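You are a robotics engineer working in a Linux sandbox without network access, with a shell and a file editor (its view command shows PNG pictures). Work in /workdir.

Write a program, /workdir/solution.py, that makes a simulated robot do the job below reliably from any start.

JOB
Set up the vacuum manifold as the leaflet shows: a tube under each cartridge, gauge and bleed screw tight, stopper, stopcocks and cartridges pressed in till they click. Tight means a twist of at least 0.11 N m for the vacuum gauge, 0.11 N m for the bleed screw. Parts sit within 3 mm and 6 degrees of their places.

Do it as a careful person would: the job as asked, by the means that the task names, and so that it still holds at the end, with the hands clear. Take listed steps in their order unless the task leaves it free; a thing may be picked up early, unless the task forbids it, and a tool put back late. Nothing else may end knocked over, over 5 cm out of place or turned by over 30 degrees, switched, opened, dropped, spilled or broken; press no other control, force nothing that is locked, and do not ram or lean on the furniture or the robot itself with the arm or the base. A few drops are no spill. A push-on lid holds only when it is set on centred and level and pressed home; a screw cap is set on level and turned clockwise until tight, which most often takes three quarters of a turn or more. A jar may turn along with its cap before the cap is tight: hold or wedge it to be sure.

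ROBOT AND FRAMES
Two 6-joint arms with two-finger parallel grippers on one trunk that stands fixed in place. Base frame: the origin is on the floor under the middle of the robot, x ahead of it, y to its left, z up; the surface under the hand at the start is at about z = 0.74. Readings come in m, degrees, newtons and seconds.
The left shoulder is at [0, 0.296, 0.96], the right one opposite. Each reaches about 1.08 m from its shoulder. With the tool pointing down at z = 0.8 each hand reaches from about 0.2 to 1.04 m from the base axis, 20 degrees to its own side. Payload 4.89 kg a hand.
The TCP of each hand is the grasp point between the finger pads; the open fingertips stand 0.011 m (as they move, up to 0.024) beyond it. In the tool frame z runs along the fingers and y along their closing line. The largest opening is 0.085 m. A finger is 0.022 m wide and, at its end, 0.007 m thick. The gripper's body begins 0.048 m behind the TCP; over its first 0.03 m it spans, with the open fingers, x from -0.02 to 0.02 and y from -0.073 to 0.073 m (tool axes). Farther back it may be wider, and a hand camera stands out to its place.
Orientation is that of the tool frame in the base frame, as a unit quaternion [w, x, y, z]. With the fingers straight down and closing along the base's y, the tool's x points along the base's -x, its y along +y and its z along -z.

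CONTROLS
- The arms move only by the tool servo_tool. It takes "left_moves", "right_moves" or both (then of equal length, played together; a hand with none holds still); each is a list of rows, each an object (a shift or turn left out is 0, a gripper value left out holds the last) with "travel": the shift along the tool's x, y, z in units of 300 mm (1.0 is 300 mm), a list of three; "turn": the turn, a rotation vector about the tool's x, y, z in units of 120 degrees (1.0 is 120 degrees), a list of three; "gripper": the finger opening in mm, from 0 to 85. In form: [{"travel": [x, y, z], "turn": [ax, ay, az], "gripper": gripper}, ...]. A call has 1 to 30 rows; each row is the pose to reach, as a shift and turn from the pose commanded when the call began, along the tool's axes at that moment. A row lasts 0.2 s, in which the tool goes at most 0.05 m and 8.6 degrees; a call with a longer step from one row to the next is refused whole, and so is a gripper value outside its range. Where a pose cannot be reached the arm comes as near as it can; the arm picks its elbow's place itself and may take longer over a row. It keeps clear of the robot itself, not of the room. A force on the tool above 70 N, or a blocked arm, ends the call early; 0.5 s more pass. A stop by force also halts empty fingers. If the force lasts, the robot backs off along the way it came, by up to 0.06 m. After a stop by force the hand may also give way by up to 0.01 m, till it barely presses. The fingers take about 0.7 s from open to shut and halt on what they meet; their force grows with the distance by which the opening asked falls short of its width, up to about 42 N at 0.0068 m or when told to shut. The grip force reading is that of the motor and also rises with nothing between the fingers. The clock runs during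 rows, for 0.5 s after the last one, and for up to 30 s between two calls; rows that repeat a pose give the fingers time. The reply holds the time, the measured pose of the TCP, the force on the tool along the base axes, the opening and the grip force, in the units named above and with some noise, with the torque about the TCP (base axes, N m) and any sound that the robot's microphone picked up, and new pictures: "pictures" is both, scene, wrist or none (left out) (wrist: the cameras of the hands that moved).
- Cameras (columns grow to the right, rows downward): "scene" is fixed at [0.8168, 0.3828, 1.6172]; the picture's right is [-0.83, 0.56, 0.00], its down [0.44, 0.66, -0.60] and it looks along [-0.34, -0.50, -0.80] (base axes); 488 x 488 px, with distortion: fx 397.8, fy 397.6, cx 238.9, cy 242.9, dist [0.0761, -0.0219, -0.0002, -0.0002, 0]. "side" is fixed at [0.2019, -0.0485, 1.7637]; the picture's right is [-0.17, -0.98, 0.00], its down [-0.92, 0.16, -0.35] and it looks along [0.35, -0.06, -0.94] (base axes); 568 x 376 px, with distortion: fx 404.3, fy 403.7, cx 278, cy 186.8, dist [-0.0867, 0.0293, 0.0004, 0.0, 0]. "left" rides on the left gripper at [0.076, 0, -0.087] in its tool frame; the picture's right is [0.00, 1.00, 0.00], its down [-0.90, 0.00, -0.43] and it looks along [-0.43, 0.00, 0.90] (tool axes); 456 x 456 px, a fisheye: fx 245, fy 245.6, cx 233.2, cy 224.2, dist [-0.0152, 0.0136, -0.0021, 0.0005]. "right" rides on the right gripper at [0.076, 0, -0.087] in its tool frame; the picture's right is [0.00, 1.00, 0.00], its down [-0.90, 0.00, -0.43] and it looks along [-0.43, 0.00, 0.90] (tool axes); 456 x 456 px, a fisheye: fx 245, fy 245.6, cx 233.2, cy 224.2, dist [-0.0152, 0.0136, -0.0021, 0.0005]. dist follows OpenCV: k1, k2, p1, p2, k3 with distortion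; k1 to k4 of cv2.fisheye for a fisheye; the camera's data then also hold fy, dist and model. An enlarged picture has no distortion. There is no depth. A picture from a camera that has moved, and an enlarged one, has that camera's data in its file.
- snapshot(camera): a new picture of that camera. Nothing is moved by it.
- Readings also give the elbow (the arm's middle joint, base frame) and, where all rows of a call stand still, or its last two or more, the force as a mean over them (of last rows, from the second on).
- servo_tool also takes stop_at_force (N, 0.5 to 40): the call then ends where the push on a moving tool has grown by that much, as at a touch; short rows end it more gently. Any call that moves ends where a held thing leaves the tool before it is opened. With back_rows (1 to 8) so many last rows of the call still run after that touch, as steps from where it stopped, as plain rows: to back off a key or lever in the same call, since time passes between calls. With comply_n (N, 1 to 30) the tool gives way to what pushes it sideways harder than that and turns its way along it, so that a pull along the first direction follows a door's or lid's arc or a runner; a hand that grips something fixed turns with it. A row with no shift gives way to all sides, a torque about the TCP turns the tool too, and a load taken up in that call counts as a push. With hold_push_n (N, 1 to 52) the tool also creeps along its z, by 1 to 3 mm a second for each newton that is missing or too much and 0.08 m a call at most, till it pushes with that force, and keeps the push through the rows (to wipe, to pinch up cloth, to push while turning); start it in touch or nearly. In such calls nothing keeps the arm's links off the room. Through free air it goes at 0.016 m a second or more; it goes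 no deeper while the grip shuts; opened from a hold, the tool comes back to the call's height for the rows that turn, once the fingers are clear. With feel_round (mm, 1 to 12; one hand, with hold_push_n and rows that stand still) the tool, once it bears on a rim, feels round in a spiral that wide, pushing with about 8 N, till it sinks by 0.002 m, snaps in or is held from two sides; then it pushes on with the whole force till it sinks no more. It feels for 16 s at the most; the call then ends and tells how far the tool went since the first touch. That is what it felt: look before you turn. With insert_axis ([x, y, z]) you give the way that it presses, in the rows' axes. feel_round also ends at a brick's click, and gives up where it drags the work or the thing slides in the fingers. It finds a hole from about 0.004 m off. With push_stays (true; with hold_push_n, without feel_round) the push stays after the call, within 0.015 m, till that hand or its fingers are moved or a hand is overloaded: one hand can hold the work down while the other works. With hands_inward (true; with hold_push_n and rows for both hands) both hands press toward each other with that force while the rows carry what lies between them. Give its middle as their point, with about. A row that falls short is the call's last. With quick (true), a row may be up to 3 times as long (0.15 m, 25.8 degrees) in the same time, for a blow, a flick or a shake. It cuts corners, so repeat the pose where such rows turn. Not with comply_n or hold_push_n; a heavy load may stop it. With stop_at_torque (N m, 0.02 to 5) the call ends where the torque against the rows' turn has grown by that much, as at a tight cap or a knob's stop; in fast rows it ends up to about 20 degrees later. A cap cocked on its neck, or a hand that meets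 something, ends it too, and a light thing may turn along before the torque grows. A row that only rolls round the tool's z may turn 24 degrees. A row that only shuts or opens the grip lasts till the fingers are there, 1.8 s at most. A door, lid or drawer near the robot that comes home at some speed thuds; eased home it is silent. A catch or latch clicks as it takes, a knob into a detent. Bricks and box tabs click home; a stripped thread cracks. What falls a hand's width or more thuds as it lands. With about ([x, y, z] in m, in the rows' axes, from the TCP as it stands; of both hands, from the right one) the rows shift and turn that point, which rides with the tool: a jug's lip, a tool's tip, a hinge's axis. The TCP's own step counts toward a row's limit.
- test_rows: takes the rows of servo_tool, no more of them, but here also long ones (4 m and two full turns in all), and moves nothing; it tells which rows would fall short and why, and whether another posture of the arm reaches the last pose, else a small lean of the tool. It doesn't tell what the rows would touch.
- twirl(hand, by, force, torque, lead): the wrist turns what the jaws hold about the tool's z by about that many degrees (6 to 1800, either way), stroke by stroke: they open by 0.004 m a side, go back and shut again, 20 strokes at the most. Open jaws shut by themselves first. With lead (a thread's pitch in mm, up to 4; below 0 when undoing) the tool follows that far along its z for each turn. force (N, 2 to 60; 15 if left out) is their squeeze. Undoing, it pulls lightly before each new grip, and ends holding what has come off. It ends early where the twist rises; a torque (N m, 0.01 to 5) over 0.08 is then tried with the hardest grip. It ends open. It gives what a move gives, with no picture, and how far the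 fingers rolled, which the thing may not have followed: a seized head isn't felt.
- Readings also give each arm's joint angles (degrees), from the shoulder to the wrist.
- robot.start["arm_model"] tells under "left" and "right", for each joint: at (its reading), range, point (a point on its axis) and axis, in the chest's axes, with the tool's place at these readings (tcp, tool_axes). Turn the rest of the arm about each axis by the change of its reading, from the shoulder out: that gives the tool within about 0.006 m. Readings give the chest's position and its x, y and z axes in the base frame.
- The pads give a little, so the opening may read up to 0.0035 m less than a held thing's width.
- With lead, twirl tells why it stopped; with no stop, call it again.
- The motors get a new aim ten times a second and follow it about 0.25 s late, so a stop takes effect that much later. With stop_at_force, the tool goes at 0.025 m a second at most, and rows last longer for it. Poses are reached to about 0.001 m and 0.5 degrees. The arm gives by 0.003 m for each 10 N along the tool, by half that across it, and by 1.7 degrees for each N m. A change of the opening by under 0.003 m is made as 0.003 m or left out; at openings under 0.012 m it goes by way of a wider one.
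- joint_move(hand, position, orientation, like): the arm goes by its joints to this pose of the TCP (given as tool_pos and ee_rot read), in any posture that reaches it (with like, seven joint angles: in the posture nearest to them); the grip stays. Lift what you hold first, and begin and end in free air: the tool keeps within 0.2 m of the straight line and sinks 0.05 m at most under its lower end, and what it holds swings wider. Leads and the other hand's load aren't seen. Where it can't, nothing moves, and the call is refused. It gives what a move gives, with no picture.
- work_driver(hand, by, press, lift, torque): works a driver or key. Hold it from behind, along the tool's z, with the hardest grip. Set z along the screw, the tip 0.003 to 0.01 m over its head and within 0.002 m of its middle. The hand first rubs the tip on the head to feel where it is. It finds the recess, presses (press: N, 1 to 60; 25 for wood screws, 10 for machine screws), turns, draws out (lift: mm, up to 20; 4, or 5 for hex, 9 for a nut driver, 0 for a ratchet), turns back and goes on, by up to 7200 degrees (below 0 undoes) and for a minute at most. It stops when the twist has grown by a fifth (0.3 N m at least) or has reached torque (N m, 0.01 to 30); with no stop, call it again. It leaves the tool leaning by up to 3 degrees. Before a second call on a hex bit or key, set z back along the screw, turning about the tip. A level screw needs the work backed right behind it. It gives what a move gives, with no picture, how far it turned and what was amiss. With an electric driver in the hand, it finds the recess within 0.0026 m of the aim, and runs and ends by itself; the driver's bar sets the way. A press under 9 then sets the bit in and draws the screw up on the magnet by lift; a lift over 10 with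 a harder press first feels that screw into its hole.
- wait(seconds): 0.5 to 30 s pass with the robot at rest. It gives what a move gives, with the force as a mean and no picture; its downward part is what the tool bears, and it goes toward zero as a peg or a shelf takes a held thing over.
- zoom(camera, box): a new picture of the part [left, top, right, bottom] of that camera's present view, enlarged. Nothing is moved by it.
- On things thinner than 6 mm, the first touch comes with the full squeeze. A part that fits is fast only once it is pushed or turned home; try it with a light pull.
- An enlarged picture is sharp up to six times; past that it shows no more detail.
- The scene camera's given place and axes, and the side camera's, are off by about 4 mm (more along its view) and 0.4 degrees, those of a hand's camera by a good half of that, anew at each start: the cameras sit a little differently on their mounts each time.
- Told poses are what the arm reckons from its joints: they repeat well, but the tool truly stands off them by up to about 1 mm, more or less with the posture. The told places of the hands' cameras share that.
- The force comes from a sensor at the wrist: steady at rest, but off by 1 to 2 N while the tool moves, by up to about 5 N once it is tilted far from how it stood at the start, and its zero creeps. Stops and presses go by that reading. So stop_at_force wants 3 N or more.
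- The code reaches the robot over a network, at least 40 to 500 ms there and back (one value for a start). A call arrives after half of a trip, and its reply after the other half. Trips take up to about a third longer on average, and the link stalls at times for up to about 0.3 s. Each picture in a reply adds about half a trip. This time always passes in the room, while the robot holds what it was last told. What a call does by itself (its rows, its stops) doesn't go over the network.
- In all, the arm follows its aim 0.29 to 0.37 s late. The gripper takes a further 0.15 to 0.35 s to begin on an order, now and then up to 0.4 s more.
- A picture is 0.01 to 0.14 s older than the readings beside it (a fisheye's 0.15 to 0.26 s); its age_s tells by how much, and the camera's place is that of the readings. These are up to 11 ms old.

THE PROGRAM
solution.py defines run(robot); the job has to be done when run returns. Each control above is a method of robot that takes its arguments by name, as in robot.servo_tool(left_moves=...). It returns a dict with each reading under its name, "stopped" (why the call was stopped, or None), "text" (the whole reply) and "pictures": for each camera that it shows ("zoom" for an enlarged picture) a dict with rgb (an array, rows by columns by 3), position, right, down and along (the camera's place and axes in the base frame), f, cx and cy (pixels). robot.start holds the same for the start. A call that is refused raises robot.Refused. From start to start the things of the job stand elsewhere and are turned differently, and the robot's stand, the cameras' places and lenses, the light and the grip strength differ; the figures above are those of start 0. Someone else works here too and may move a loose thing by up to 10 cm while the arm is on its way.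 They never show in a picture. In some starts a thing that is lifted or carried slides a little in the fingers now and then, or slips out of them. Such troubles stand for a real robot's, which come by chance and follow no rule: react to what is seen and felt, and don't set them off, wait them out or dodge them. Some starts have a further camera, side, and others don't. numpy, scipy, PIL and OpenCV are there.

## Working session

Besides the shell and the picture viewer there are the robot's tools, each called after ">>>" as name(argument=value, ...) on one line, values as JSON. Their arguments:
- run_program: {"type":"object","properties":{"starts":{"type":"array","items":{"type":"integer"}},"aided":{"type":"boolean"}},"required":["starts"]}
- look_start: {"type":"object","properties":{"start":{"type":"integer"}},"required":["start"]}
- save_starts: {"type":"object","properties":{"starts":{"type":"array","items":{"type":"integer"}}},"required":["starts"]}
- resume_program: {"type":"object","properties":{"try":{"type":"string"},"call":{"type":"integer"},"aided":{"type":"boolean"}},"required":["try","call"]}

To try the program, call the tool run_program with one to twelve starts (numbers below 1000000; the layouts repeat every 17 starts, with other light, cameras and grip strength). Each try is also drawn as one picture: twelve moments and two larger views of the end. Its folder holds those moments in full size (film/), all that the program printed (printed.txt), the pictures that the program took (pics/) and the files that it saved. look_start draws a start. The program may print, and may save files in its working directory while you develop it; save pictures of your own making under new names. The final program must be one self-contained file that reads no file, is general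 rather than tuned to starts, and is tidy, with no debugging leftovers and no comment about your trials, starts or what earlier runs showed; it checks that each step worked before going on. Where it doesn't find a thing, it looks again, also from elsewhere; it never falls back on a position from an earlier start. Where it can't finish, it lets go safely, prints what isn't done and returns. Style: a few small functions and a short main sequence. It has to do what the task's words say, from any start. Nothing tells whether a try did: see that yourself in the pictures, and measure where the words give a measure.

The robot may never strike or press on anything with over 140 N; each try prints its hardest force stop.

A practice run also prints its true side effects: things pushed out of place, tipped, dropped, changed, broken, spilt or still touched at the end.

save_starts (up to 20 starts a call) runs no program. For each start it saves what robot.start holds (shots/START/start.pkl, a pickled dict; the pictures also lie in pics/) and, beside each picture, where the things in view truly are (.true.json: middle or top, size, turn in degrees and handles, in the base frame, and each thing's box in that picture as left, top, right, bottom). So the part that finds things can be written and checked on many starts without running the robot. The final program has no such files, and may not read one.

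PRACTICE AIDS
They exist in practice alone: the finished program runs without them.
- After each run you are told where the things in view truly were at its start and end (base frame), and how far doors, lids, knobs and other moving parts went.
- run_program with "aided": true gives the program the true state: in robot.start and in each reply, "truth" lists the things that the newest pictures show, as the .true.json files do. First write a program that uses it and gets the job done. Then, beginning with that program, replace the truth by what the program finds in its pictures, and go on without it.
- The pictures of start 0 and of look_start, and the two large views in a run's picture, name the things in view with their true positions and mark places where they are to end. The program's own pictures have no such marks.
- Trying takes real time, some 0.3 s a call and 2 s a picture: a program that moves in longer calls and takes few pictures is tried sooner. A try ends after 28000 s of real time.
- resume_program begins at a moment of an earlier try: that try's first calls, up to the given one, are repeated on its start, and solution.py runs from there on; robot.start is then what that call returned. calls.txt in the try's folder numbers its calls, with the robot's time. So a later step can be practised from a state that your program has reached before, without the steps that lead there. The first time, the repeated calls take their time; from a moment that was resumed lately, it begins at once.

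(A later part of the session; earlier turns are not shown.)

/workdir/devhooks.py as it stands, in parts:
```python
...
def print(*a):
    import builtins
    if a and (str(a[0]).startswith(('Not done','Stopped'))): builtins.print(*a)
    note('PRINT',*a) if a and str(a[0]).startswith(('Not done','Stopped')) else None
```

```bash
cd /workdir; cat src/z_main.py src/e_find.py; tail -70 runs/046_start131/calls.txt | cut -c1-160; cat dev.py devhooks.py exp/recal.py
```

```text
# ---------------------------------------------------------------- the job

STEPS = [(RACK, lay_in), *((tube, set_in) for tube in TUBES), (LID, lay_in), *((screw, screw_in) for screw in SCREWS),
         *((part, click_in) for part in (STOPPER, *STOPCOCKS, *CARTRIDGES))]
ATTEMPTS = 20


def get_bearings(bench):
    for _ in range(3):
        try:
            calibrate(bench)
            return find_everything(bench)
        except Trouble as trouble:
            print(f"first look: {trouble}")
            note('TROUBLE', trouble)  # DEV
    raise Trouble("the kit was not found")


def do_step(bench, thing, fasten):
    if thing in bench.seated: return  # DEV
    checkpoint(bench, thing)  # DEV
    for _ in range(ATTEMPTS):
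        try:
            install(bench, thing, fasten)
        except Trouble as trouble:
            print(f"{thing.name}: {trouble}")
            note('TROUBLE', trouble)  # DEV
        if thing in bench.seated:
            return
    raise Trouble(f"the {thing.name} could not be put in")


def withdraw(bench, hand):
    """Lays down what a hand still holds and takes it away."""
    try:
        if hand.thing:
            set_down(bench, hand)
        bench.park(hand)
    except Trouble as trouble:
        print(trouble)


def run(robot):
    bench = Bench(robot)
    try:
        get_bearings(bench)
        for thing, fasten in STEPS:
            do_step(bench, thing, fasten)
    except Trouble as trouble:
        print("Stopped:", trouble)
    for hand in bench.hands:
        withdraw(bench, hand)
    print("Not done:", ", ".join(thing.name for thing, _ in STEPS if thing not in bench.seated) or "nothing")
# ---------------------------------------------------------------- finding things in a picture

LOOSE, RESTING = (3, 3, 2.5, 12, 12, 15), (5, 5, 1, 0.5, 0.5, 15)


def middle_of(thing, frame):
    return spot(frame, *thing.middle)


def lowest_of(thing, frame):
    return apply(frame, skin(thing.solids))[:, 2].min()


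def sight_fixture(view, fixture, level):
    """The score and pose of a large thing that stands on this level, if it is wholly in view."""
    def shown(frame):
        return view.shows(apply(frame, fixture.marks[:, :3])).mean()

    centre, middle = shift(*fixture.marks[:, :3].mean(0)), view.on_level(view.middle, level)[0]
    guesses = search(view, fixture, [flat(*middle, yaw) for yaw in range(0, 360, 4)])[:3]
    guesses += [guesses[0] @ centre @ turn(Z, 180) @ inv(centre)] + [guesses[0] @ shift(x) for x in (-38, -28, 28, 38)]
    best = 0, guesses[0]
    for guess in guesses:
        if shown(guess) > 0.6:
            frame, score = fit([view], fixture, guess, ON_LEVEL, (5, 4, 2.5))
            frame, score = fit([view], fixture, frame, UPRIGHT, (2.5, 1.5, 1))
            frame = flat(*view.on_level(view.project(frame[:3, 3]), level)[0], yaw_of(frame))
            best = max(best, (score, frame), key=lambda item: item[0])
    return best if shown(best[1]) > 0.9 else (0, None)


def sight_fallen(view, fixture, dropped):
    """The score and pose of a large thing that fell from this pose and may lie askew on something."""
    x, y, _ = middle_of(fixture, dropped)
    frames = [flat(x, y, TABLE + fixture.middle[2] + height, yaw_of(dropped) + yaw) @ turn(Y, pitch)
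              @ shift(*-fixture.middle) for height in (50, 0, 25, 75, 100) for yaw in range(-48, 49, 4)
              for pitch in range(-20, 21, 10)]
    fits = []
    for guess, roll in itertools.product(search(view, fixture, frames, 2)[:8], (0, 15, -15, 30, -30, 45, -45)):
        axes = guess @ shift(*fixture.middle) @ turn(X, roll)
        fits.append(fit([view], fixture, axes @ shift(*-fixture.middle), ANY_WAY, (7, 5, 4, 3, 2, 1.5, 1), axes=axes))
    frame, score = max(fits, key=lambda item: item[1])
    return score, frame


def blobs(view, paint, solids):
    """The points where patches of this paint lie on the solids."""
    least_width, least_area, most_area = (9, 350, 3600) if paint == "white" else (3, 25, 4000)
    _, labels = cv2.connectedComponents(np.uint8(view.paints[paint] > 0.55))
    depth = cv2.distanceTransform(np.uint8(labels > 0), cv2.DIST_L2, 3)
    points = []
    for label in np.unique(labels[depth > 1.5]):
        patch = labels == label
        point = view.hit(np.argwhere(patch).mean(0)[::-1], solids)
        pixel = norm(point - view.eye) / view.focal
        if 2 * depth[patch].max() * pixel > least_width and least_area < patch.sum() * pixel ** 2 < most_area:
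            points.append(point)
    return points


def dark_spots(view, solids, known):
    """The points of the solids that look black beside the known things, the darkest first."""
    size = 4 * view.focal / view.distance
    dark = cv2.GaussianBlur(view.paints["black"] * view.beside(known), (0, 0), size)
    peaks = np.argwhere((dark == ndimage.maximum_filter(dark, int(5 * size))) & (dark > 0.35))
    return [view.hit(peak[::-1], solids) for peak in sorted(peaks, key=lambda peak: -dark[tuple(peak)])[:40]]


@functools.cache
def attitudes(part):
    """The ways a part may stand, lie or lean, and whether each is one of rest on the table."""
    finned = bool(part.fin)
    ways = [(turn(Z, yaw) @ turn(Y, tilt), True) for tilt in (0, 180) for yaw in range(0, 360, 30 if finned else 360)]
    ways += [(turn(Z, yaw) @ turn(Y, part.lie) @ turn(Z, roll), True)
             for yaw in range(0, 360, 10) for roll in ((70, -70) if finned else (0,))]
    return ways + [(turn(Z, yaw) @ turn(Y, tilt) @ turn(Z, roll), False) for tilt in (25, 50, 72, 102, 125)
                   for yaw in range(0, 360, 15) for roll in ((90, 180, -90) if finned else (0,))]


def paint_template(outlines, paints, wanted):
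    """A filter that answers with 1 to a part that shows just these outlines, and its top left corner."""
    corner = np.floor(np.vstack(outlines).min(0)).astype(int) - 3
    labels = np.zeros((np.vstack(outlines).max(0) - corner + 4).astype(int)[::-1], np.uint8)
    for outline, paint in zip(outlines, paints):
        hull = cv2.convexHull(np.int32((outline - corner) * 8))
        cv2.fillConvexPoly(labels, hull, wanted.index(paint) + 1 if paint in wanted else 0, shift=3)
    layers, total = [], 1e-9
    for index, paint in enumerate(wanted, 1):
        inside = np.float32(labels == index)
        ring = cv2.dilate(inside, np.ones((3, 3), np.uint8), iterations=2) - inside
        weight = np.sqrt(inside.sum()) * (0.6 if paint == "white" else 1)
        layers.append(weight * (inside / (inside.sum() + 1e-6) - 0.7 * ring / (ring.sum() + 1e-6)))
        total += weight
    return np.float32(np.dstack(layers) / max(total, 8)), corner


def best_guess(view, part, guesses):
    """Fits a part from the best few guesses that differ. Gives the best score and pose."""
    guesses.sort(key=lambda guess: -guess[0])
    found = []
    for match, middle, spin, at_rest in guesses:
        if match < max(0.3, guesses[0][0] - 0.15) or len(found) == 5:
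            break
        if all(spin[:3, 2] @ other[:3, 2] < 0.9 or part.fin and spin[:3, 0] @ other[:3, 0] < 0.5 or at_rest > rested
               for _, _, other, rested in found):
            frame, score = fit([view], part, shift(*middle) @ spin @ shift(*-part.middle),
                               RESTING if at_rest else LOOSE, (3, 2, 1.2, 0.8), axes=shift(*middle))
            found.append(((match + score + 0.04 * at_rest) / 2, frame, spin, at_rest))
    return max(found, key=lambda item: item[0], default=(0, None))[:2]


def poses_at(view, part, point):
    """Yields a part's attitudes with its middle in line with a point that it rests near."""
    shell = skin(part.solids) - part.middle
    for spin, at_rest in attitudes(part):
        in_hole = STEM[2] * (spin[2, 2] > 0.99 and point[2] > TABLE + 8)
        yield view.on_level(view.project(point), point[2] - in_hole - apply(spin, shell)[:, 2].min())[0], spin, at_rest


class Cutout:
    """A square of a picture round a point, as seen square on, in cells of a given size."""

    def __init__(self, view, point, reach, cell):
        self.view, self.half, self.zoom = view, int(reach / cell), norm(point - view.eye) / cell
        self.frame = frame_along(point - view.eye, view.frame[:3, 0], view.eye)
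        self.grid = self.points(np.indices((2 * self.half,) * 2).T)

    def points(self, cells):
        return apply(self.frame, np.insert(cells - self.half + 0.0, 2, self.zoom, axis=-1))

    def cells(self, points):
        local = (points - self.view.eye) @ self.frame[:3, :3]
        return local[:, :2] / local[:, 2:] * self.zoom + self.half

    def of(self, image):
        cut = self.view.sample(cv2.GaussianBlur(image, (0, 0), 0.4 * self.view.focal / self.zoom), self.grid)
        return (cut.T * self.view.shows(self.grid, 0).T).T

    def match(self, maps, template, corner, height):
        """How well a template matches at best, and where the point then is at this height."""
        if max(template.shape) > len(maps):
            return 0, None
        _, score, _, place = cv2.minMaxLoc(cv2.matchTemplate(maps, template, cv2.TM_CCORR))
        return score, self.view.on_level(self.view.project(self.points(place - corner[None] + self.half)), height)[0]


def sight_by_paint(view, part, point):
    """The score and pose of a small part that rests near this point."""
    wanted = sorted(set(part.paints) & set(view.paints))
    cutout = Cutout(view, point, 0.8 * part.length + 27, 1.25)
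    maps = cutout.of(np.dstack([view.paints[paint] for paint in wanted]))
    guesses = []
    for middle, spin, at_rest in poses_at(view, part, point):
        shells = [middle + apply(spin, solid.points - part.middle) for solid in part.solids]
        order = np.argsort([-norm(shell.mean(0) - view.eye) for shell in shells])
        outlines, paints = [cutout.cells(shells[i]) for i in order], [part.paints[i] for i in order]
        template, corner = paint_template(outlines, paints, wanted)
        match, middle = cutout.match(maps, template, corner, middle[2])
        guesses.append((match + 0.04 * at_rest, middle, spin, at_rest))
    return best_guess(view, part, guesses)


def sight_by_edges(view, part, point):
    """The score and pose of a black part near this point. Its sharp edges tell it from a shadow."""
    cutout = Cutout(view, point, 35, 0.36)
    grey = np.log(cutout.of(view.rgb) + 25)
    fine = cv2.GaussianBlur(grey, (0, 0), 0.7) - cv2.GaussianBlur(grey, (0, 0), 3)
    field = ((np.gradient(fine, axis=1) + 1j * np.gradient(fine, axis=0)) ** 2).mean(2)
    field *= (cutout.of(view.beside(view.hand_solids)) > 0.99) / (np.abs(field) + 0.006 ** 2)
    dark = cutout.of(np.minimum(3 * view.paints["black"], 1) - 2 * sum(view.paints[hue] for hue in HUES))
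    maps = cv2.GaussianBlur(np.float32(np.dstack([field.real, field.imag, dark])), (0, 0), 1)
    guesses = []
    for middle, spin, at_rest in poses_at(view, part, point):
        if at_rest:
            frame = shift(*middle) @ spin @ shift(*-part.middle)
            edges = part.edges(view, frame)
            starts, ends = (cutout.cells(apply(frame, edges[:, :3] + step * edges[:, 3:6])) for step in (0, 0.1))
            inside, corner = paint_template([cutout.cells(apply(frame, solid.points)) for solid in part.solids],
                                            part.paints, ["black"])
            lines = np.zeros(inside.shape[:2], np.complex64)
            cells = tuple(np.rint(starts - corner).astype(int).T[::-1])
            np.add.at(lines, cells, -(unit(ends - starts) @ (1, 1j)) ** 2 / len(edges))
            template = np.dstack([lines.real, lines.imag, 0.35 * np.maximum(inside, 0)])
            match, middle = cutout.match(maps, template, corner, middle[2])
            guesses.append((match - 0.05 * abs(spin[2, 2]), middle, spin, at_rest))
    return best_guess(view, part, guesses)


def sight_part(view, part, point):
    return (sight_by_edges if part is STOPPER else sight_by_paint)(view, part, point)
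154 385.6 s servo_tool
155 386.0 s zoom
156 386.6 s zoom
157 387.4 s zoom
158 389.7 s servo_tool
159 393.9 s servo_tool
160 396.7 s servo_tool
161 398.5 s servo_tool
162 400.9 s servo_tool
163 404.4 s servo_tool
164 404.8 s zoom
165 405.4 s zoom
166 409.7 s servo_tool
167 410.1 s zoom
168 410.7 s zoom
169 414.3 s servo_tool
170 414.7 s zoom
171 415.3 s zoom
172 419.1 s servo_tool
173 419.5 s zoom
174 420.1 s zoom
175 424.0 s servo_tool
176 424.4 s zoom
177 425.0 s zoom
178 428.9 s servo_tool
179 429.3 s zoom
180 429.9 s zoom
181 433.8 s servo_tool
182 434.1 s zoom
183 434.7 s zoom
184 438.7 s servo_tool
185 439.1 s zoom
186 439.7 s zoom
187 443.6 s servo_tool
188 444.0 s zoom
189 444.6 s zoom
190 448.2 s servo_tool
191 448.6 s zoom
192 449.2 s zoom
193 452.6 s servo_tool
194 453.1 s zoom
195 453.6 s zoom
196 457.3 s servo_tool
197 457.7 s zoom
198 458.3 s zoom
199 461.9 s servo_tool
200 462.3 s zoom
201 462.9 s zoom
202 466.4 s servo_tool
203 466.8 s zoom
204 467.4 s zoom
205 471.0 s servo_tool
206 471.4 s zoom
207 472.0 s zoom
208 475.4 s servo_tool
209 475.8 s zoom
210 476.4 s zoom
211 479.8 s servo_tool
212 480.2 s zoom
213 480.8 s zoom
214 484.3 s servo_tool
215 484.7 s zoom
216 485.3 s zoom
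217 488.8 s servo_tool
218 489.2 s zoom
219 489.8 s zoom
220 493.2 s servo_tool
221 493.6 s zoom
222 494.2 s zoom
223 499.3 s servo_tool
import glob,json,pickle,time,sys
import numpy as np, cv2
from mont import mont
np.set_printoptions(precision=2,suppress=True,linewidth=170)
def keep(*a): pass
def trace(*a): pass
def note(*a): pass
for f in sorted(glob.glob('/workdir/src/[a-y]_*.py')): exec(compile(open(f).read(),f,'exec'))
class FakeHand:
    def __init__(s): s.eye=CAMERA[:3,3]; s.tool=np.eye(4); s.gap=85; s.load=[]
def loadview(path,hand=None):
    path=path.replace('.png','').replace('.json','')
    c=json.load(open(path+'.json')); c['rgb']=cv2.imread(path+'.png')[:,:,::-1].copy()
    if hand is None: hand=FakeHand(); hand.tool=shift(*(np.array(c['position'])*1000-CAMERA[:3,3]))
    v=View(c,hand,(c['position'][2]*1000-745)/max(.3,-c['along'][2])); v.raw=c['rgb']; return v
def draw(v,items,scale=1.0,gamma=0.7):
    im=np.ascontiguousarray((255*(v.raw[:,:,::-1]/255.)**gamma).astype(np.uint8))
    im=cv2.resize(im,None,fx=scale,fy=scale,interpolation=cv2.INTER_CUBIC)
    for model,T,*col in items:
        for u in v.project(apply(T,model.edges(v,T)[:,:3])):
            u=(u+.5)*scale-.5
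            if np.abs(u).max()<5000: cv2.circle(im,(int(u[0]*16),int(u[1]*16)),12,col[0] if col else (255,0,255),-1,cv2.LINE_AA,4)
    return im
def truth(s):
    out={}
    for f in glob.glob(f'/workdir/shots/{s%17}/pics/*.true.json'):
        for t in json.load(open(f))['things']: out[(t['name'],tuple(t['centre']))]=t
    return list(out.values())
def runviews(run):
    """views of a try, with the tool, gap and mount error they were taken with"""
    out=[]; f=open(run+'/views.pkl','rb'); files=sorted(glob.glob(run+'/pics/*_zoom.png'),key=lambda p:int(p.split('/')[-1].split('_')[0])); recs=[]
    while True:
        try: recs.append(pickle.load(f))
        except EOFError: break
    files=files[-len(recs):] if len(files)>len(recs) else files
    for r,p in zip(recs,files):
        h=FakeHand(); h.name=r['hand']; h.eye=r['eye']; h.tool=r['tool']; h.gap=r['gap']
        v=loadview(p,h); v.tool=r['tool']; v.gap=r['gap']; v.n=r['n']; v.distance=r.get('distance',v.distance); v.other=r['other']; v.path=p; h.tool=v.tool
        assert np.abs(v.told-r['told']).max()<0.2,(p,r['n'])
        out.append(v)
    return out
def sheet(path,ims,cols):
    h,w=ims[0].shape[:2]; rows=-(-len(ims)//cols); out=np.zeros((rows*h,cols*w,3),np.uint8)
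    for i,im in enumerate(ims): out[i//cols*h:i//cols*h+h,i%cols*w:i%cols*w+w]=im
    cv2.imwrite(path,out)
def brief(T):
    return '(%.1f %.1f %.1f yaw %.1f tilt %.1f)'%(*T[:3,3],yaw_of(T),np.degrees(np.arccos(np.clip(T[2,2],-1,1))))
class FakeRobot:
    def __init__(s,start): s.start=pickle.load(open(f'/workdir/shots/{start%17}/start.pkl','rb'))
def fakebench(start=0):
    b=Bench(FakeRobot(start))
    for h in b.hands: h.tool=h.park.copy()
    return b
def things(): return {t.name:t for t in [TANK,RACK,LID,PLATE,STAND,*TUBES,*FITTINGS]}
def loadstate(path,start=0):
    st=pickle.load(open(path,'rb')); T=things(); b=fakebench(start)
    b.at={T[n]:f for n,f in st['at'].items()}; b.seated=[T[n] for n in st['seated']]; b.room=surroundings(b.at[PLATE]); return b
def delta(axes,a,b):
    d=inv(axes)@b@inv(a)@axes
    return 'd[%.1f %.1f %.1f | %.1f %.1f %.1f]'%(*d[:3,3],*Rotation.from_matrix(d[:3,:3]).as_rotvec(degrees=True))
def show(*a): pass
def runfits(run):
    F=[]; f=open(run+'/fits.pkl','rb')
    while True:
        try: F.append(pickle.load(f))
        except EOFError: return F
def notes_by_view(run):
    "the first note after each zoom"
    out={}; n=None
    for l in open(run+'/log.txt'):
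        if ' zoom ' in l[:12]: n=int(l.split()[0])
        elif l.startswith('##') and n is not None: out.setdefault(n,[]).append(l[3:].strip())
    return out
import pickle, base64, time, traceback, re
np.set_printoptions(precision=2, suppress=True, linewidth=200)
STATE=None
_S={'t':0,'n':0,'pic':0}
def _log(s):
    with open('log.txt','a') as f: f.write(s+'\n')
def note(*a):
    _log('## '+' '.join(('%.2f'%x if isinstance(x,float) else str(x)) for x in a))
def brief(T):
    return '(%.1f %.1f %.1f yaw %.1f tilt %.1f)'%(*T[:3,3],yaw_of(T),np.degrees(np.arccos(np.clip(T[2,2],-1,1))))
def trace(hand,control,args,reply):
    _S['n']+=1; _S['t']=reply['time_s']
    a={k:(len(v) if k.endswith('_moves') else v) for k,v in args.items()}
    extra=[l for l in reply['text'].split('\n') if not re.match(r'(time_s|left_|right_|chest|left joints allow|right joints allow)',l) and l.strip()]
    _log('%d %.1fs %s %s %s -> %s gap %.1f F%s T%s %s %s'%(_S['n'],reply['time_s'],hand.name[0],control[:5],' '.join('%s=%s'%(k.replace('left_','').replace('right_',''),v) for k,v in a.items()),brief(hand.tool),hand.gap,hand.force.round(1),hand.torque.round(2),reply['stopped'] or '',' | '.join(extra)[:400]))
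def keep(view,picture):
    _S['n']+=1; _S['pic']+=1; view.number=_S['n']
    _log('%d zoom %s f=%.0f'%(_S['n'],view.hand.name[0],view.focal))
    with open('views.pkl','ab') as f: pickle.dump(dict(n=_S['n'],hand=view.hand.name,distance=view.distance,tool=view.hand.tool,gap=view.hand.gap,eye=view.hand.eye,told=view.told,other=(view.hand.other.tool,view.hand.other.gap)),f)
STOP=None
def delta(axes,a,b):
    "b against a in axes"
    d=inv(axes)@b@inv(a)@axes
    return 'd[%.1f %.1f %.1f | %.1f %.1f %.1f]'%(*d[:3,3],*Rotation.from_matrix(d[:3,:3]).as_rotvec(degrees=True))
def show(views,thing,frame):
    with open('fits.pkl','ab') as f: pickle.dump(dict(views=[v.number for v in views],thing=thing.name,frame=frame),f)
def _things(): return {t.name:t for t in [TANK,RACK,LID,PLATE,STAND,*TUBES,*FITTINGS]}
def checkpoint(bench,thing):
    st=dict(n=_S['n'],at={t.name:f for t,f in bench.at.items()},lost={t.name:f for t,f in bench.lost.items()},seated=[t.name for t in bench.seated],mount=[h.eye for h in bench.hands])
    pickle.dump(st,open('state_%s.pkl'%thing.name.replace(' ','_'),'wb'))
    note('=====',thing.name,'call',_S['n'],'t',float(_S['t']))
    if STOP==thing.name: raise Trouble('dev stop')
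def restore(bench):
    if not STATE: return False
    st=pickle.loads(base64.b64decode(STATE)); T=_things(); _S['n']=st['n']+3
    bench.at={T[n]:f for n,f in st['at'].items()}; bench.lost.update({T[n]:f for n,f in st.get('lost',{}).items()})
    bench.seated=[T[n] for n in st['seated']]; bench.in_stand=[t for t in TUBES if t not in bench.seated]
    for h,m in zip(bench.hands,st['mount']): h.eye=m
    bench.room=surroundings(bench.at[PLATE]); return True
_calibrate,_find_everything=calibrate,find_everything
def calibrate(bench):
    if not restore(bench): _calibrate(bench)
def find_everything(bench):
    if not STATE: _find_everything(bench)
def print(*a):
    import builtins
    if a and (str(a[0]).startswith(('Not done','Stopped'))): builtins.print(*a)
    note('PRINT',*a) if a and str(a[0]).startswith(('Not done','Stopped')) else None
def calibrate(bench):
    restore(bench); bench.at.pop(STOPCOCKS[3],None); bench.lost[STOPCOCKS[3]]=shift(470,-40,750)
    for h in bench.hands: h.eye=CAMERA[:3,3]
    _calibrate(bench)
```

```bash
cd /workdir; ls runs/046_start131/pics | grep png | tr '\n' ' '; python3 - <<'E'
import cv2,glob,numpy as np
fs=sorted(glob.glob('runs/046_start131/pics/*_zoom.png'),key=lambda p:int(p.split('/')[-1].split('_')[0]))
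print(len(fs))
sel=fs[:12]+fs[-4:]
ims=[]
for p in sel:
    im=cv2.resize(cv2.imread(p),(400,400)); cv2.putText(im,p.split('/')[-1],(4,18),0,.6,(0,255,255),2); ims.append(im)
cv2.imwrite('v/a.png',np.vstack([np.hstack(ims[i:i+4]) for i in range(0,16,4)]))
E
head -40 runs/046_start131/calls.txt | tr '\n' ';'
```

```text
000_left.png 000_right.png 000_scene.png 000_side.png 004_zoom.png 007_zoom.png 010_zoom.png 013_zoom.png 015_zoom.png 018_zoom.png 022_zoom.png 024_zoom.png 028_zoom.png 029_zoom.png 031_zoom.png 032_zoom.png 033_zoom.png 036_zoom.png 039_zoom.png 042_zoom.png 045_zoom.png 049_zoom.png 050_zoom.png 060_zoom.png 061_zoom.png 064_zoom.png 065_zoom.png 080_zoom.png 081_zoom.png 083_zoom.png 085_zoom.png 095_zoom.png 096_zoom.png 097_zoom.png 105_zoom.png 108_zoom.png 117_zoom.png 118_zoom.png 119_zoom.png 132_zoom.png 134_zoom.png 143_zoom.png 144_zoom.png 145_zoom.png 153_zoom.png 156_zoom.png 165_zoom.png 166_zoom.png 167_zoom.png 175_zoom.png 177_zoom.png 186_zoom.png 187_zoom.png 188_zoom.png 195_zoom.png 196_zoom.png 199_zoom.png 200_zoom.png 202_zoom.png 203_zoom.png 205_zoom.png 206_zoom.png 208_zoom.png 209_zoom.png 211_zoom.png 212_zoom.png 215_zoom.png 216_zoom.png 218_zoom.png 219_zoom.png 221_zoom.png 222_zoom.png 224_zoom.png 225_zoom.png 227_zoom.png 228_zoom.png 231_zoom.png 232_zoom.png 234_zoom.png 235_zoom.png 237_zoom.png 238_zoom.png 240_zoom.png 241_zoom.png 243_zoom.png 244_zoom.png 246_zoom.png 247_zoom.png 250_zoom.png 251_zoom.png 253_zoom.png 254_zoom.png 256_zoom.png 257_zoom.png 90
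1 3.5 s servo_tool;2 5.1 s servo_tool;3 5.5 s zoom;4 8.4 s servo_tool;5 10.0 s servo_tool;6 10.4 s zoom;7 14.9 s servo_tool;8 15.3 s zoom;9 18.1 s servo_tool;10 18.5 s zoom;11 22.1 s servo_tool;12 22.5 s zoom;13 27.2 s servo_tool;14 27.6 s zoom;15 32.0 s servo_tool;16 36.0 s servo_tool;17 36.4 s zoom;18 39.3 s servo_tool;19 39.7 s zoom;20 44.2 s servo_tool;21 48.3 s servo_tool;22 48.7 s zoom;23 56.4 s zoom;24 57.3 s zoom;25 58.2 s zoom;26 59.1 s zoom;27 62.1 s servo_tool;28 62.5 s zoom;29 79.3 s servo_tool;30 79.8 s zoom;31 95.8 s servo_tool;32 96.2 s zoom;33 116.1 s servo_tool;34 116.5 s zoom;35 130.6 s servo_tool;36 135.7 s servo_tool;37 136.1 s zoom;38 136.7 s zoom;39 138.7 s servo_tool;40 141.2 s servo_tool;
```

View /workdir/v/a.png

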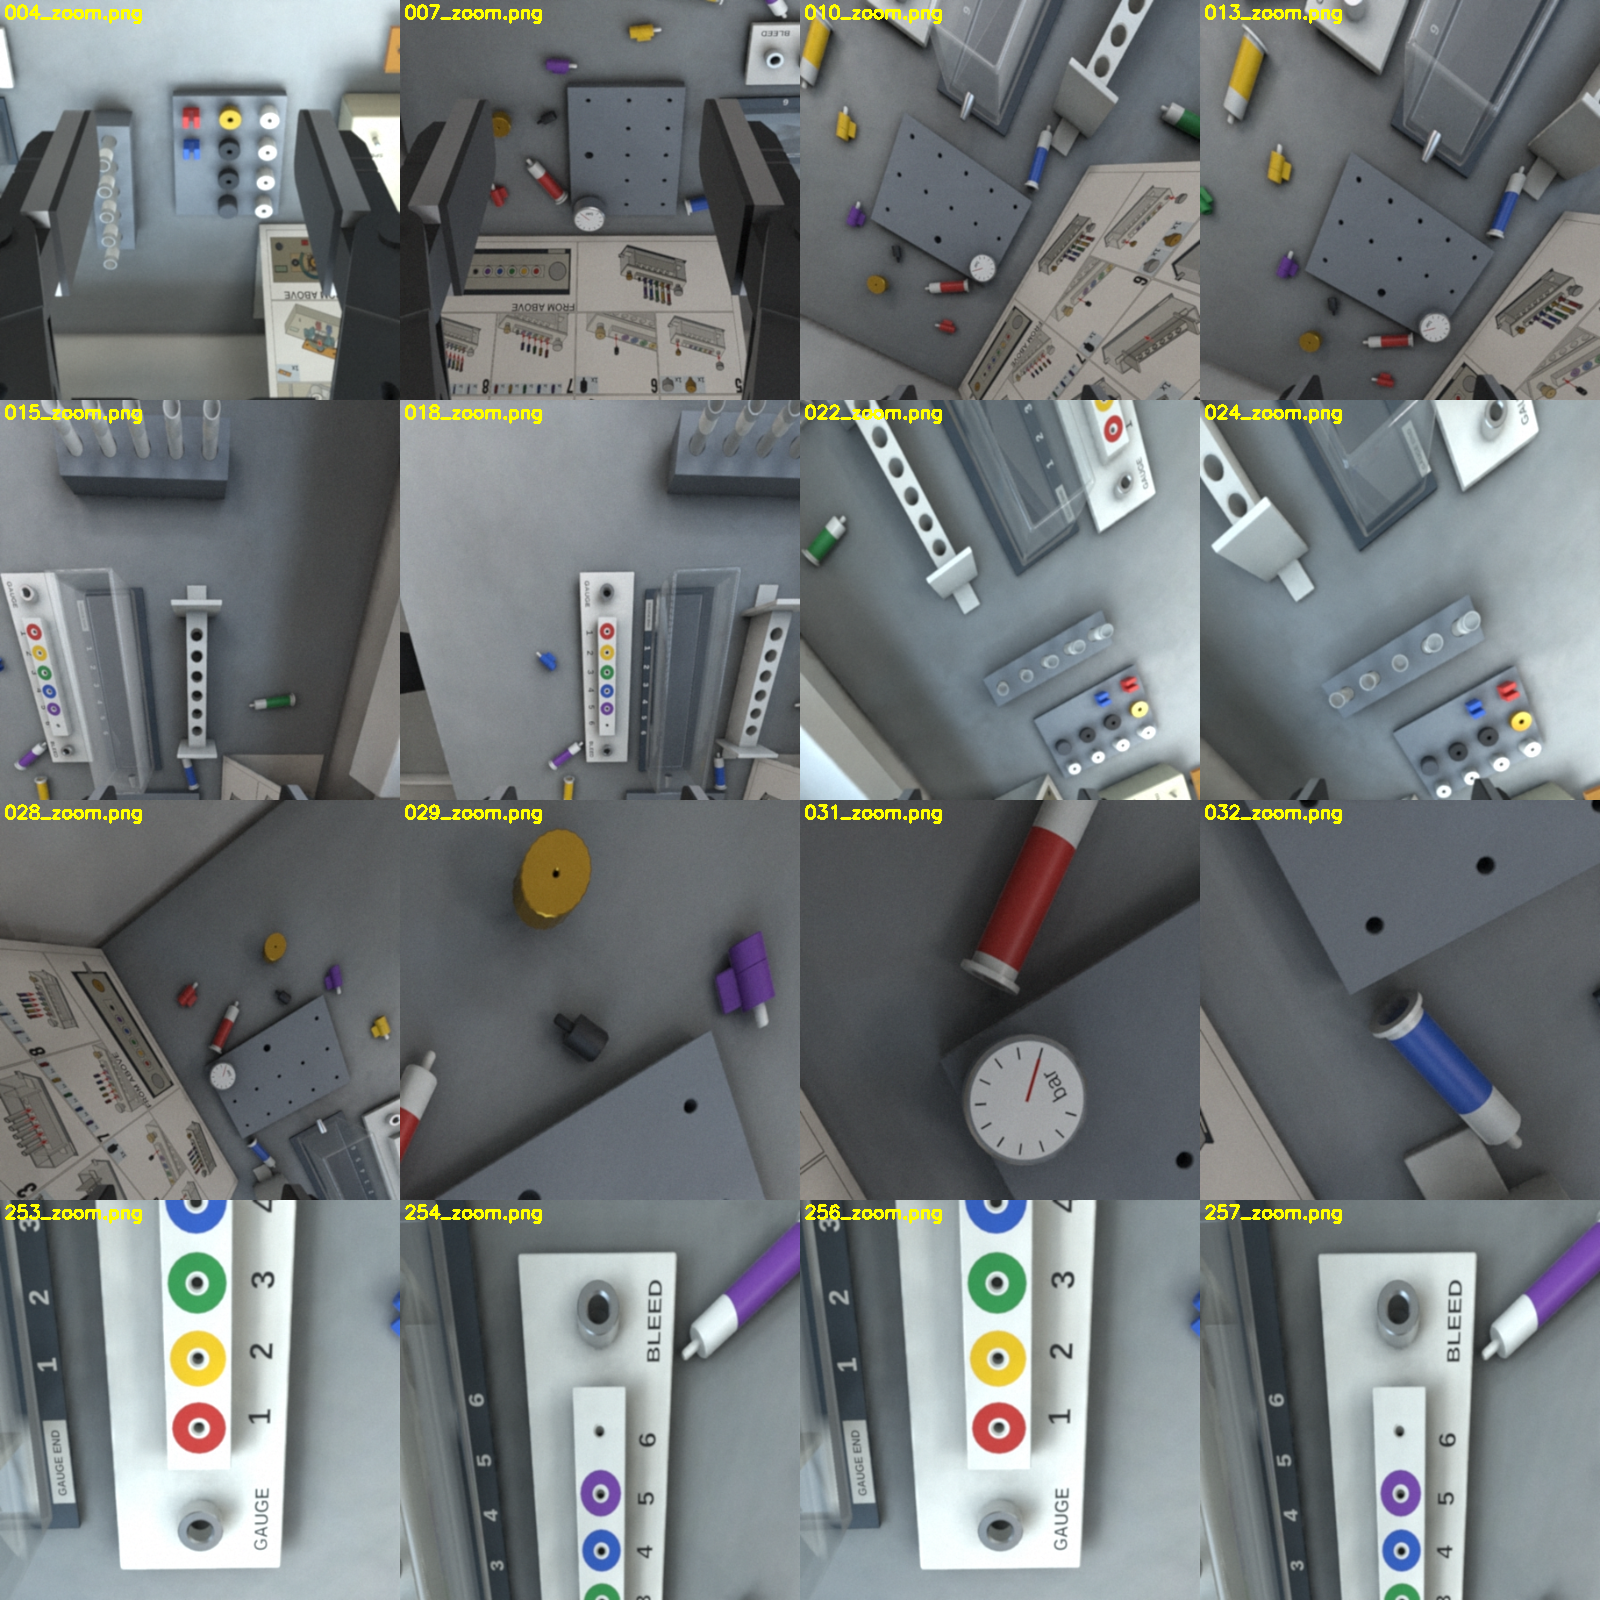

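```bash
cd /workdir; cat src/d_models.py | sed -n 1,203p; ls runs/*/state_lid.pkl | tr '\n' ' '
```

```text
# ---------------------------------------------------------------- the things
# Large things have x along their row of holes (gauge end first), y away from the printed numbers
# and their origin in the middle of their underside. Small parts have z along their axis and their
# origin at the tip of their stem.

TABLE = 740
TIGHT = 0.17
PORTS = np.arange(-70, 71, 28)
TUBE_SEATS = np.arange(-76, 77, 38)
BOSS = 119
RIM = 97
ROUND = range(0, 360, 15)
LEANS, SLANTS = (0, 15, -15, 30, -30), (45, -45, 60, -60)

# A grasp is the tool's pose in a thing's frame, the width gripped, the opening to come with, a cost
# and what it is good for: to "seat" the thing, to "pass" it to the other hand or only to "shift" it.
Grasp = namedtuple("Grasp", "pose width opening cost use")

# A seat is the thing that carries it, the pose on that, the turns about z that are as good, and the
# height over it from which the way leads straight down.
Seat = namedtuple("Seat", "carrier pose yaws rise")


def from_above(tip, width, opening, cost=0, yaws=ROUND, leans=(0,), aside=0):
    """Grasps with the fingertips at this point; at yaw 0 they close along the thing's y."""
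    return [Grasp(flat(*tip, yaw) @ DOWN @ turn(Y, lean) @ shift(aside, 0, -fingertip(width)), width, opening,
                  cost + abs(lean), "seat") for lean in leans for yaw in yaws]


class Pads:
    """The edges of a hand's own finger pads, by which its camera is calibrated."""

    def edges(self, view, frame):
        tip, lines = fingertip(view.hand.gap), []
        for side in (1, -1):
            y = side * view.hand.gap / 2
            lines += [segment((11, y + 1.75 * side, tip - 35), (11, y + 1.75 * side, tip - 4), -side, 1),
                      segment((11, y + 6.85 * side, tip - 35), (11, y + 6.85 * side, tip - 4), side, 1),
                      segment((10.4, y + 0.5 * side, tip - 1), (10.4, y + 6 * side, tip - 1), side, 0.4),
                      segment((-11, y, tip - 28), (-11, y, tip - 5), side, 1),
                      segment((-7, y, tip), (7, y, tip), side, 1)]
        return np.vstack(lines)


class Fixture:
    """A large thing.

    marks are edges on one level, to search by. slab (half length, half width, low, high, contrast)
    is a block whose outline shows. glances are the points to look at for an exact measure, and
    sure is the least score of a fit that is believed.
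    """

    def __init__(self, name, solids, marks, more=(), slab=None, glass=(), glances=(), sure=0.5, tops=(), seat=None):
        self.name, self.opaque, self.solids = name, solids, [*solids, *glass]
        self.marks, self.more, self.slab = np.vstack(marks), more, slab
        self.glances, self.sure, self.tops, self.seat = glances, sure, tops, seat
        self.middle = np.array([0, 0, self.marks[0, 2]])

    def edges(self, view, frame):
        lines = [self.marks, *self.more]
        if self.slab:
            x, y, low, high, contrast = self.slab
            corners = np.array([(-x, -y), (x, -y), (x, y), (-x, y)])
            eye = spot(inv(frame), *view.eye)[:2]
            for a, b in zip(corners, np.roll(corners, -1, 0)):
                z = low if (eye - a) @ (a + b) > 0 else high
                lines.append(segment((*a, z), (*b, z), contrast, min(5, norm(b - a) / 30)))
        lines = np.vstack(lines)
        return lines[~view.covered(apply(frame, lines[:, :3]), placed(self.opaque, frame))]


def tube_stand(count):
    """The tube stand with tubes left in its last seats."""
    rims = [circle(x, 0, 79, radius, side) for x in TUBE_SEATS[5 - count:] for radius, side in ((8, 1), (6.9, -1))]
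    holes = [circle(x, 0, 32, 8.8, -1) for x in TUBE_SEATS[:5 - count]]
    marks, more = (rims, holes) if count > 2 else (holes, rims)
    block = box((-99, 99), (-25, 25), (0, 32))
    return Fixture("tube stand", [block], marks, more, slab=(99, 25, 0.3, 31.7, 0), sure=0.42)


LABEL = rectangle((-135.7, -95.3), (-48.8, -38.8), 4, 1, 1.5)
TANK = Fixture(
    "tank", [box((-149, 149), (-50, 50), (0, 4))], [LABEL, rectangle((-149, 149), (-50, 50), 4, -1, 8)],
    slab=(149, 50, 0.3, 3.7, -1), glances=[(-105, -45, 4), (105, -45, 4)], sure=0.33,
    glass=[box((-143.5, 143.5), (-36.5, 36.5), (4, 9)), box((143.5, 170), (-7, 7), (10, 40))]
    + [box((-143.5, 143.5), (32.5 * side, 36.5 * side), (9, RIM)) for side in (1, -1)]
    + [box((139.5 * side, 143.5 * side), (-36.5, 36.5), (9, RIM)) for side in (1, -1)])
# From close by, the numbers on the tank's foot show, and its outline may lie against a darker shadow.
TANK_NEAR = Fixture(
    "tank", TANK.opaque, [LABEL, rectangle((-149, 149), (-50, 50), 4, 0, 6)],
    [segment((x - 1.5 * side, -43.8 - 3.9 * side, 4), (x + 1.5 * side, -43.8 - 3.9 * side, 4), 1, 0.6)
     for x in np.delete(PORTS, 3) for side in (1, -1)]
    + [circle(70, -45, 4, 2.75, 1, 16), circle(70, -45, 4, 1.25, -1, 12)], sure=0.45)
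RACK = Fixture(
    "rack", [box((-98, 98), (-14, 14), (0, 45)), box((-138, 138), (-14, 14), (0, 4)),
             box((-104, -98), (-31, 31), (0, 76)), box((98, 104), (-31, 31), (0, 76))],
    [circle(x, 0, 45, 8.5, -1) for x in PORTS]
    + [segment((-90 * side, -13.9 * side, 45), (90 * side, -13.9 * side, 45), 1, 8) for side in (1, -1)],
    [rectangle((x - 3, x + 3), (-31, 31), 75.8, 0, 4) for x in (-101, 101)]
    + [segment((-90, y, 0.2), (90, y, 0.2), 0, 6) for y in (-13.9, 13.9)],
    glances=[(-55, 0, 45), (55, 0, 45)], seat=Seat(TANK, shift(z=9), (0, 180), 100),
    tops=[grasp for x in (-101, 101) for grasp in from_above((x, 0, 53), 6, 26, 0, (90, -90), LEANS + SLANTS)])
LID = Fixture(
    "lid", [box((-145, 145), (-38, 38), (6, 13.5)), box((-139, 139), (-32, 32), (0, 6)),
            box((-88, 88), (-13, 13), (13.5, 29.8)), cylinder(10, 13.5, 25.8, -BOSS), cylinder(10, 13.5, 25.8, BOSS)],
    [circle(x, 0, 30, 10.9, -1, 32) for x in PORTS[:5]] + [circle(x, 0, 30, 4.35, 1, 8) for x in PORTS[:5]],
    [circle(PORTS[5], 0, 28.9, 2.3, -1, 12)] + [circle(x, 0, 25.7, 9.9, 0, 20) for x in (-BOSS, BOSS)],
    slab=(145, 38, 6.3, 13.2, 0), glances=[(-65, 0, 30), (65, 0, 30)], seat=Seat(TANK, shift(z=91), (0,), 20),
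    tops=from_above((0, 0, 16.5), 26, 46, 0, (0, 180)) + from_above((0, 0, 19), 26, 46, 0, (0, 180), LEANS[1:]))
WIDE_HOLES = [(0, -48, 12), (80, -48, 12)]
PLATE = Fixture(
    "parts plate", [box((-98.5, 98.5), (-72.5, 66.5), (0, 12))],
    [circle(x, y, 12, 3, -1, 10) for x in range(-80, 81, 40) for y in (48, 0)]
    + [circle(-80, -48, 12, 3, -1, 10)] + [circle(*hole, 5.5, -1, 12) for hole in WIDE_HOLES])
STAND = tube_stand(5)

# The places on the large things where holes and marks look like small parts.
LOOKALIKES = {PLATE: [cylinder(2, 11, 13).at(shift(x, y)) for x, y, _ in WIDE_HOLES],
              LID: [box((-90, 60), (-13, 13), (28, 31)), cylinder(7, 13, 26, -BOSS), cylinder(7, 13, 26, BOSS)],
              **{fixture: fixture.opaque for fixture in (TANK, RACK, STAND)}}


# The stretch of table on which this kit's parts may lie, measured from the parts plate.
WORKTOP = box((-390, 338), (-270, 600), (-10, 200))


def surroundings(plate):
    """The walls, the window sill, the leaflets and the other kit, which stand round the parts plate."""
    leaflets = [box((0, 10), y, (0, 312)).at(shift(x) @ turn(Y, 30))
                for x, y in ((146, (-271, 149)), (119, (730, 1150)))]
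    return placed([box((-900, 700), (-400, -278), (0, 1500)), box((350, 700), (-400, 1600), (0, 1500)),
                   box((272, 400), (191, 1600), (160, 208)), box((-95, 100), (612, 760), (0, 65)),
                   box((-190, 100), (815, 1200), (0, 130)), *leaflets], shift(*plate[:3, 3]))


class Part:
    """A small part made of sections (radius, low, high, paint) and perhaps a fin.

    tops are the grasps by which it is put into its seat; holds are the stretches (low, high, width)
    by which it can be picked up from the side. lie is its tilt when it lies on the table.
    """

    def __init__(self, name, sections, seat, tops, holds, fin=None, more=(), sure=0.45, lie=90):
        self.name, self.sections, self.seat, self.tops, self.holds, self.fin = name, sections, seat, tops, holds, fin
        self.solids = self.opaque = [cylinder(*section[:3]) for section in sections] + [fin] * bool(fin)
        self.paints = [section[3] for section in sections] + [sections[-1][3]] * bool(fin)
        self.length, self.sure, self.lie = sections[-1][2], sure, lie
        self.middle = np.array([0, 0, self.length / 2])
        self.glances = [self.middle]
        self.rims = np.vstack([*more, *(circle(0, 0, z, radius - 0.2, 0, int(4 * radius + 8))
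                                        for radius, low, high, _ in sections
                                        for z in (high - 0.15, low + 0.15)[:1 + (high - low > 1.5)])])

    def edges(self, view, frame):
        eye = spot(inv(frame), *view.eye)
        lines = [self.rims]
        for radius, low, high, _ in self.sections:
            spread = np.arccos(min(1, radius / np.hypot(eye[0], eye[1])))
            for angle in np.arctan2(eye[1], eye[0]) + np.array([spread, -spread]):
                x, y = radius * np.cos(angle), radius * np.sin(angle)
                if high - low > 3 and spread > 0.5:
                    lines.append(segment((x, y, low + 1), (x, y, high - 1), 0, 1.2))
        if self.fin:
            (x, _, z), (dx, dy, dz) = self.fin.frame[:3, 3], self.fin.half - 0.2
            for y in (-dy, dy):
                corners = [(x - dx, y, z - dz), (x + dx, y, z - dz), (x + dx, y, z + dz), (x - dx, y, z + dz)]
                lines += [segment(a, b, 0, 1) for a, b in zip(corners, corners[1:])]
        lines = np.vstack(lines)
        return lines[~view.covered(apply(frame, lines[:, :3]), placed(self.solids, frame))]


STEM = (2.15, 0, 9)
TUBES = [Part(f"tube {number}", [(6, 0, 3, "white"), (8, 3, 52, "white"), (8, 52, 68, "white"), (8.1, 68, 75, "white")],
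              Seat(RACK, shift(x, 0, 4.5), ROUND, 95),
              from_above((0, 0, 55), 16, 28) + from_above((0, 0, 64), 16, 28, 40),
              [(4, 30, 16), (25, 52, 16), (50, 75, 16)], more=[circle(0, 0, 75, 6.9, -1, 32)], sure=0.38)
         for number, x in enumerate(PORTS[:5], 1)]
THREAD = [(4.5, 0, 9, "yellow"), (8, 9, 17, "yellow")]
GAUGE = Part("gauge", [*THREAD, (20.1, 17, 35, "steel"), (18.3, 35, 36.2, "white")],
             Seat(LID, shift(-BOSS, 0, 17), ROUND, 22),
             from_above((0, 0, 22), 40, 56, leans=LEANS) + from_above((0, 0, 28), 40, 56, 40)
             + from_above((0, 0, 18), 40, 54, leans=SLANTS), [(9, 15.8, 16), (17, 36, 40)])
BLEED = Part("bleed screw", [*THREAD, (14.1, 17, 31, "yellow")], Seat(LID, shift(BOSS, 0, 17), ROUND, 22),
             from_above((0, 0, 19), 28, 43, leans=LEANS) + from_above((0, 0, 24), 28, 43, 40)
             + from_above((0, 0, 16), 28, 42, leans=SLANTS), [(9, 15.8, 16), (17, 31, 28)])
STOPPER = Part("stopper", [(*STEM, "black"), (6.5, 9, 25, "black")], Seat(LID, shift(PORTS[5], 0, 21), ROUND, 20),
               from_above((0, 0, 13), 13, 25) + from_above((0, 0, 18), 13, 25, 40),
               [(0, 7.5, 4.3), (9, 25, 13)], sure=0.5)
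STOPCOCKS = [Part(f"{colour} stopcock", [(*STEM, "white"), (6.5, 9, 35, colour)],
                  Seat(LID, flat(x, 0, 21, -90), (0,), 20),
                  from_above((3.5, 0, 17), 20, 32, 0, (90, -90)) + from_above((0, 0, 29), 13, 23, 60),
                  [(0, 7.5, 4.3), (29, 35, 13)], box((6, 13.5), (-2, 2), (12, 28)), [circle(0, 0, 33.6, 2.4, -1, 16)])
             for colour, x in zip(HUES, PORTS)]
CARTRIDGES = [Part(f"{colour} cartridge", [(*STEM, "white"), (7.75, 9, 27, "white"), (7.75, 27, 68.5, colour),
                                           (7.75, 68.5, 71, "white"), (10.5, 71, 73, "white")],
                   Seat(LID, shift(x, 0, 47), ROUND, 20),
                   from_above((0, 0, 37), 15.5, 29, leans=(-45,), aside=-6)
                   + from_above((0, 0, 44), 15.5, 27, 20, leans=(-45,), aside=1),
                   [(9, 28, 15.5), (9, 19, 15.5), (0, 7.5, 4.3), (25, 47, 15.5), (46, 68, 15.5)],
                   more=[circle(0, 0, 73, 6.7, 0, 24)], lie=87.5)
              for colour, x in zip(HUES, PORTS)]
SCREWS = [GAUGE, BLEED]
FITTINGS = [*SCREWS, STOPPER, *STOPCOCKS, *CARTRIDGES]
runs/014_start0/state_lid.pkl runs/014_start3/state_lid.pkl runs/023_start0/state_lid.pkl runs/023_start2/state_lid.pkl runs/023_start3/state_lid.pkl runs/023_start5/state_lid.pkl runs/023_start6/state_lid.pkl runs/023_start7/state_lid.pkl runs/023_start8/state_lid.pkl runs/028_start10/state_lid.pkl runs/028_start11/state_lid.pkl runs/028_start12/state_lid.pkl runs/028_start13/state_lid.pkl runs/028_start14/state_lid.pkl runs/028_start15/state_lid.pkl runs/028_start16/state_lid.pkl runs/028_start18/state_lid.pkl runs/028_start19/state_lid.pkl runs/028_start20/state_lid.pkl runs/028_start21/state_lid.pkl runs/029_start24/state_lid.pkl runs/029_start37/state_lid.pkl runs/030_start22/state_lid.pkl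 runs/030_start23/state_lid.pkl runs/030_start25/state_lid.pkl runs/030_start26/state_lid.pkl runs/030_start28/state_lid.pkl runs/030_start31/state_lid.pkl runs/030_start32/state_lid.pkl runs/030_start33/state_lid.pkl runs/030_start34/state_lid.pkl runs/030_start35/state_lid.pkl runs/030_start36/state_lid.pkl runs/030_start41/state_lid.pkl runs/031_start27/state_lid.pkl runs/031_start29/state_lid.pkl runs/031_start30/state_lid.pkl runs/031_start38/state_lid.pkl runs/031_start42/state_lid.pkl runs/031_start43/state_lid.pkl runs/031_start49/state_lid.pkl runs/031_start54/state_lid.pkl runs/032_start39/state_lid.pkl runs/032_start40/state_lid.pkl runs/032_start46/state_lid.pkl runs/032_start48/state_lid.pkl runs/032_start52/state_lid.pkl runs/032_start58/state_lid.pkl runs/032_start59/state_lid.pkl runs/032_start60/state_lid.pkl runs/032_start62/state_lid.pkl runs/032_start67/state_lid.pkl runs/032_start68/state_lid.pkl runs/033_start44/state_lid.pkl runs/033_start47/state_lid.pkl runs/033_start55/state_lid.pkl runs/033_start65/state_lid.pkl runs/033_start66/state_lid.pkl runs/033_start69/state_lid.pkl runs/033_start71/state_lid.pkl runs/033_start75/state_lid.pkl runs/033_start79/state_lid.pkl runs/033_start84/state_lid.pkl runs/033_start85/state_lid.pkl runs/033_start87/state_lid.pkl 
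```

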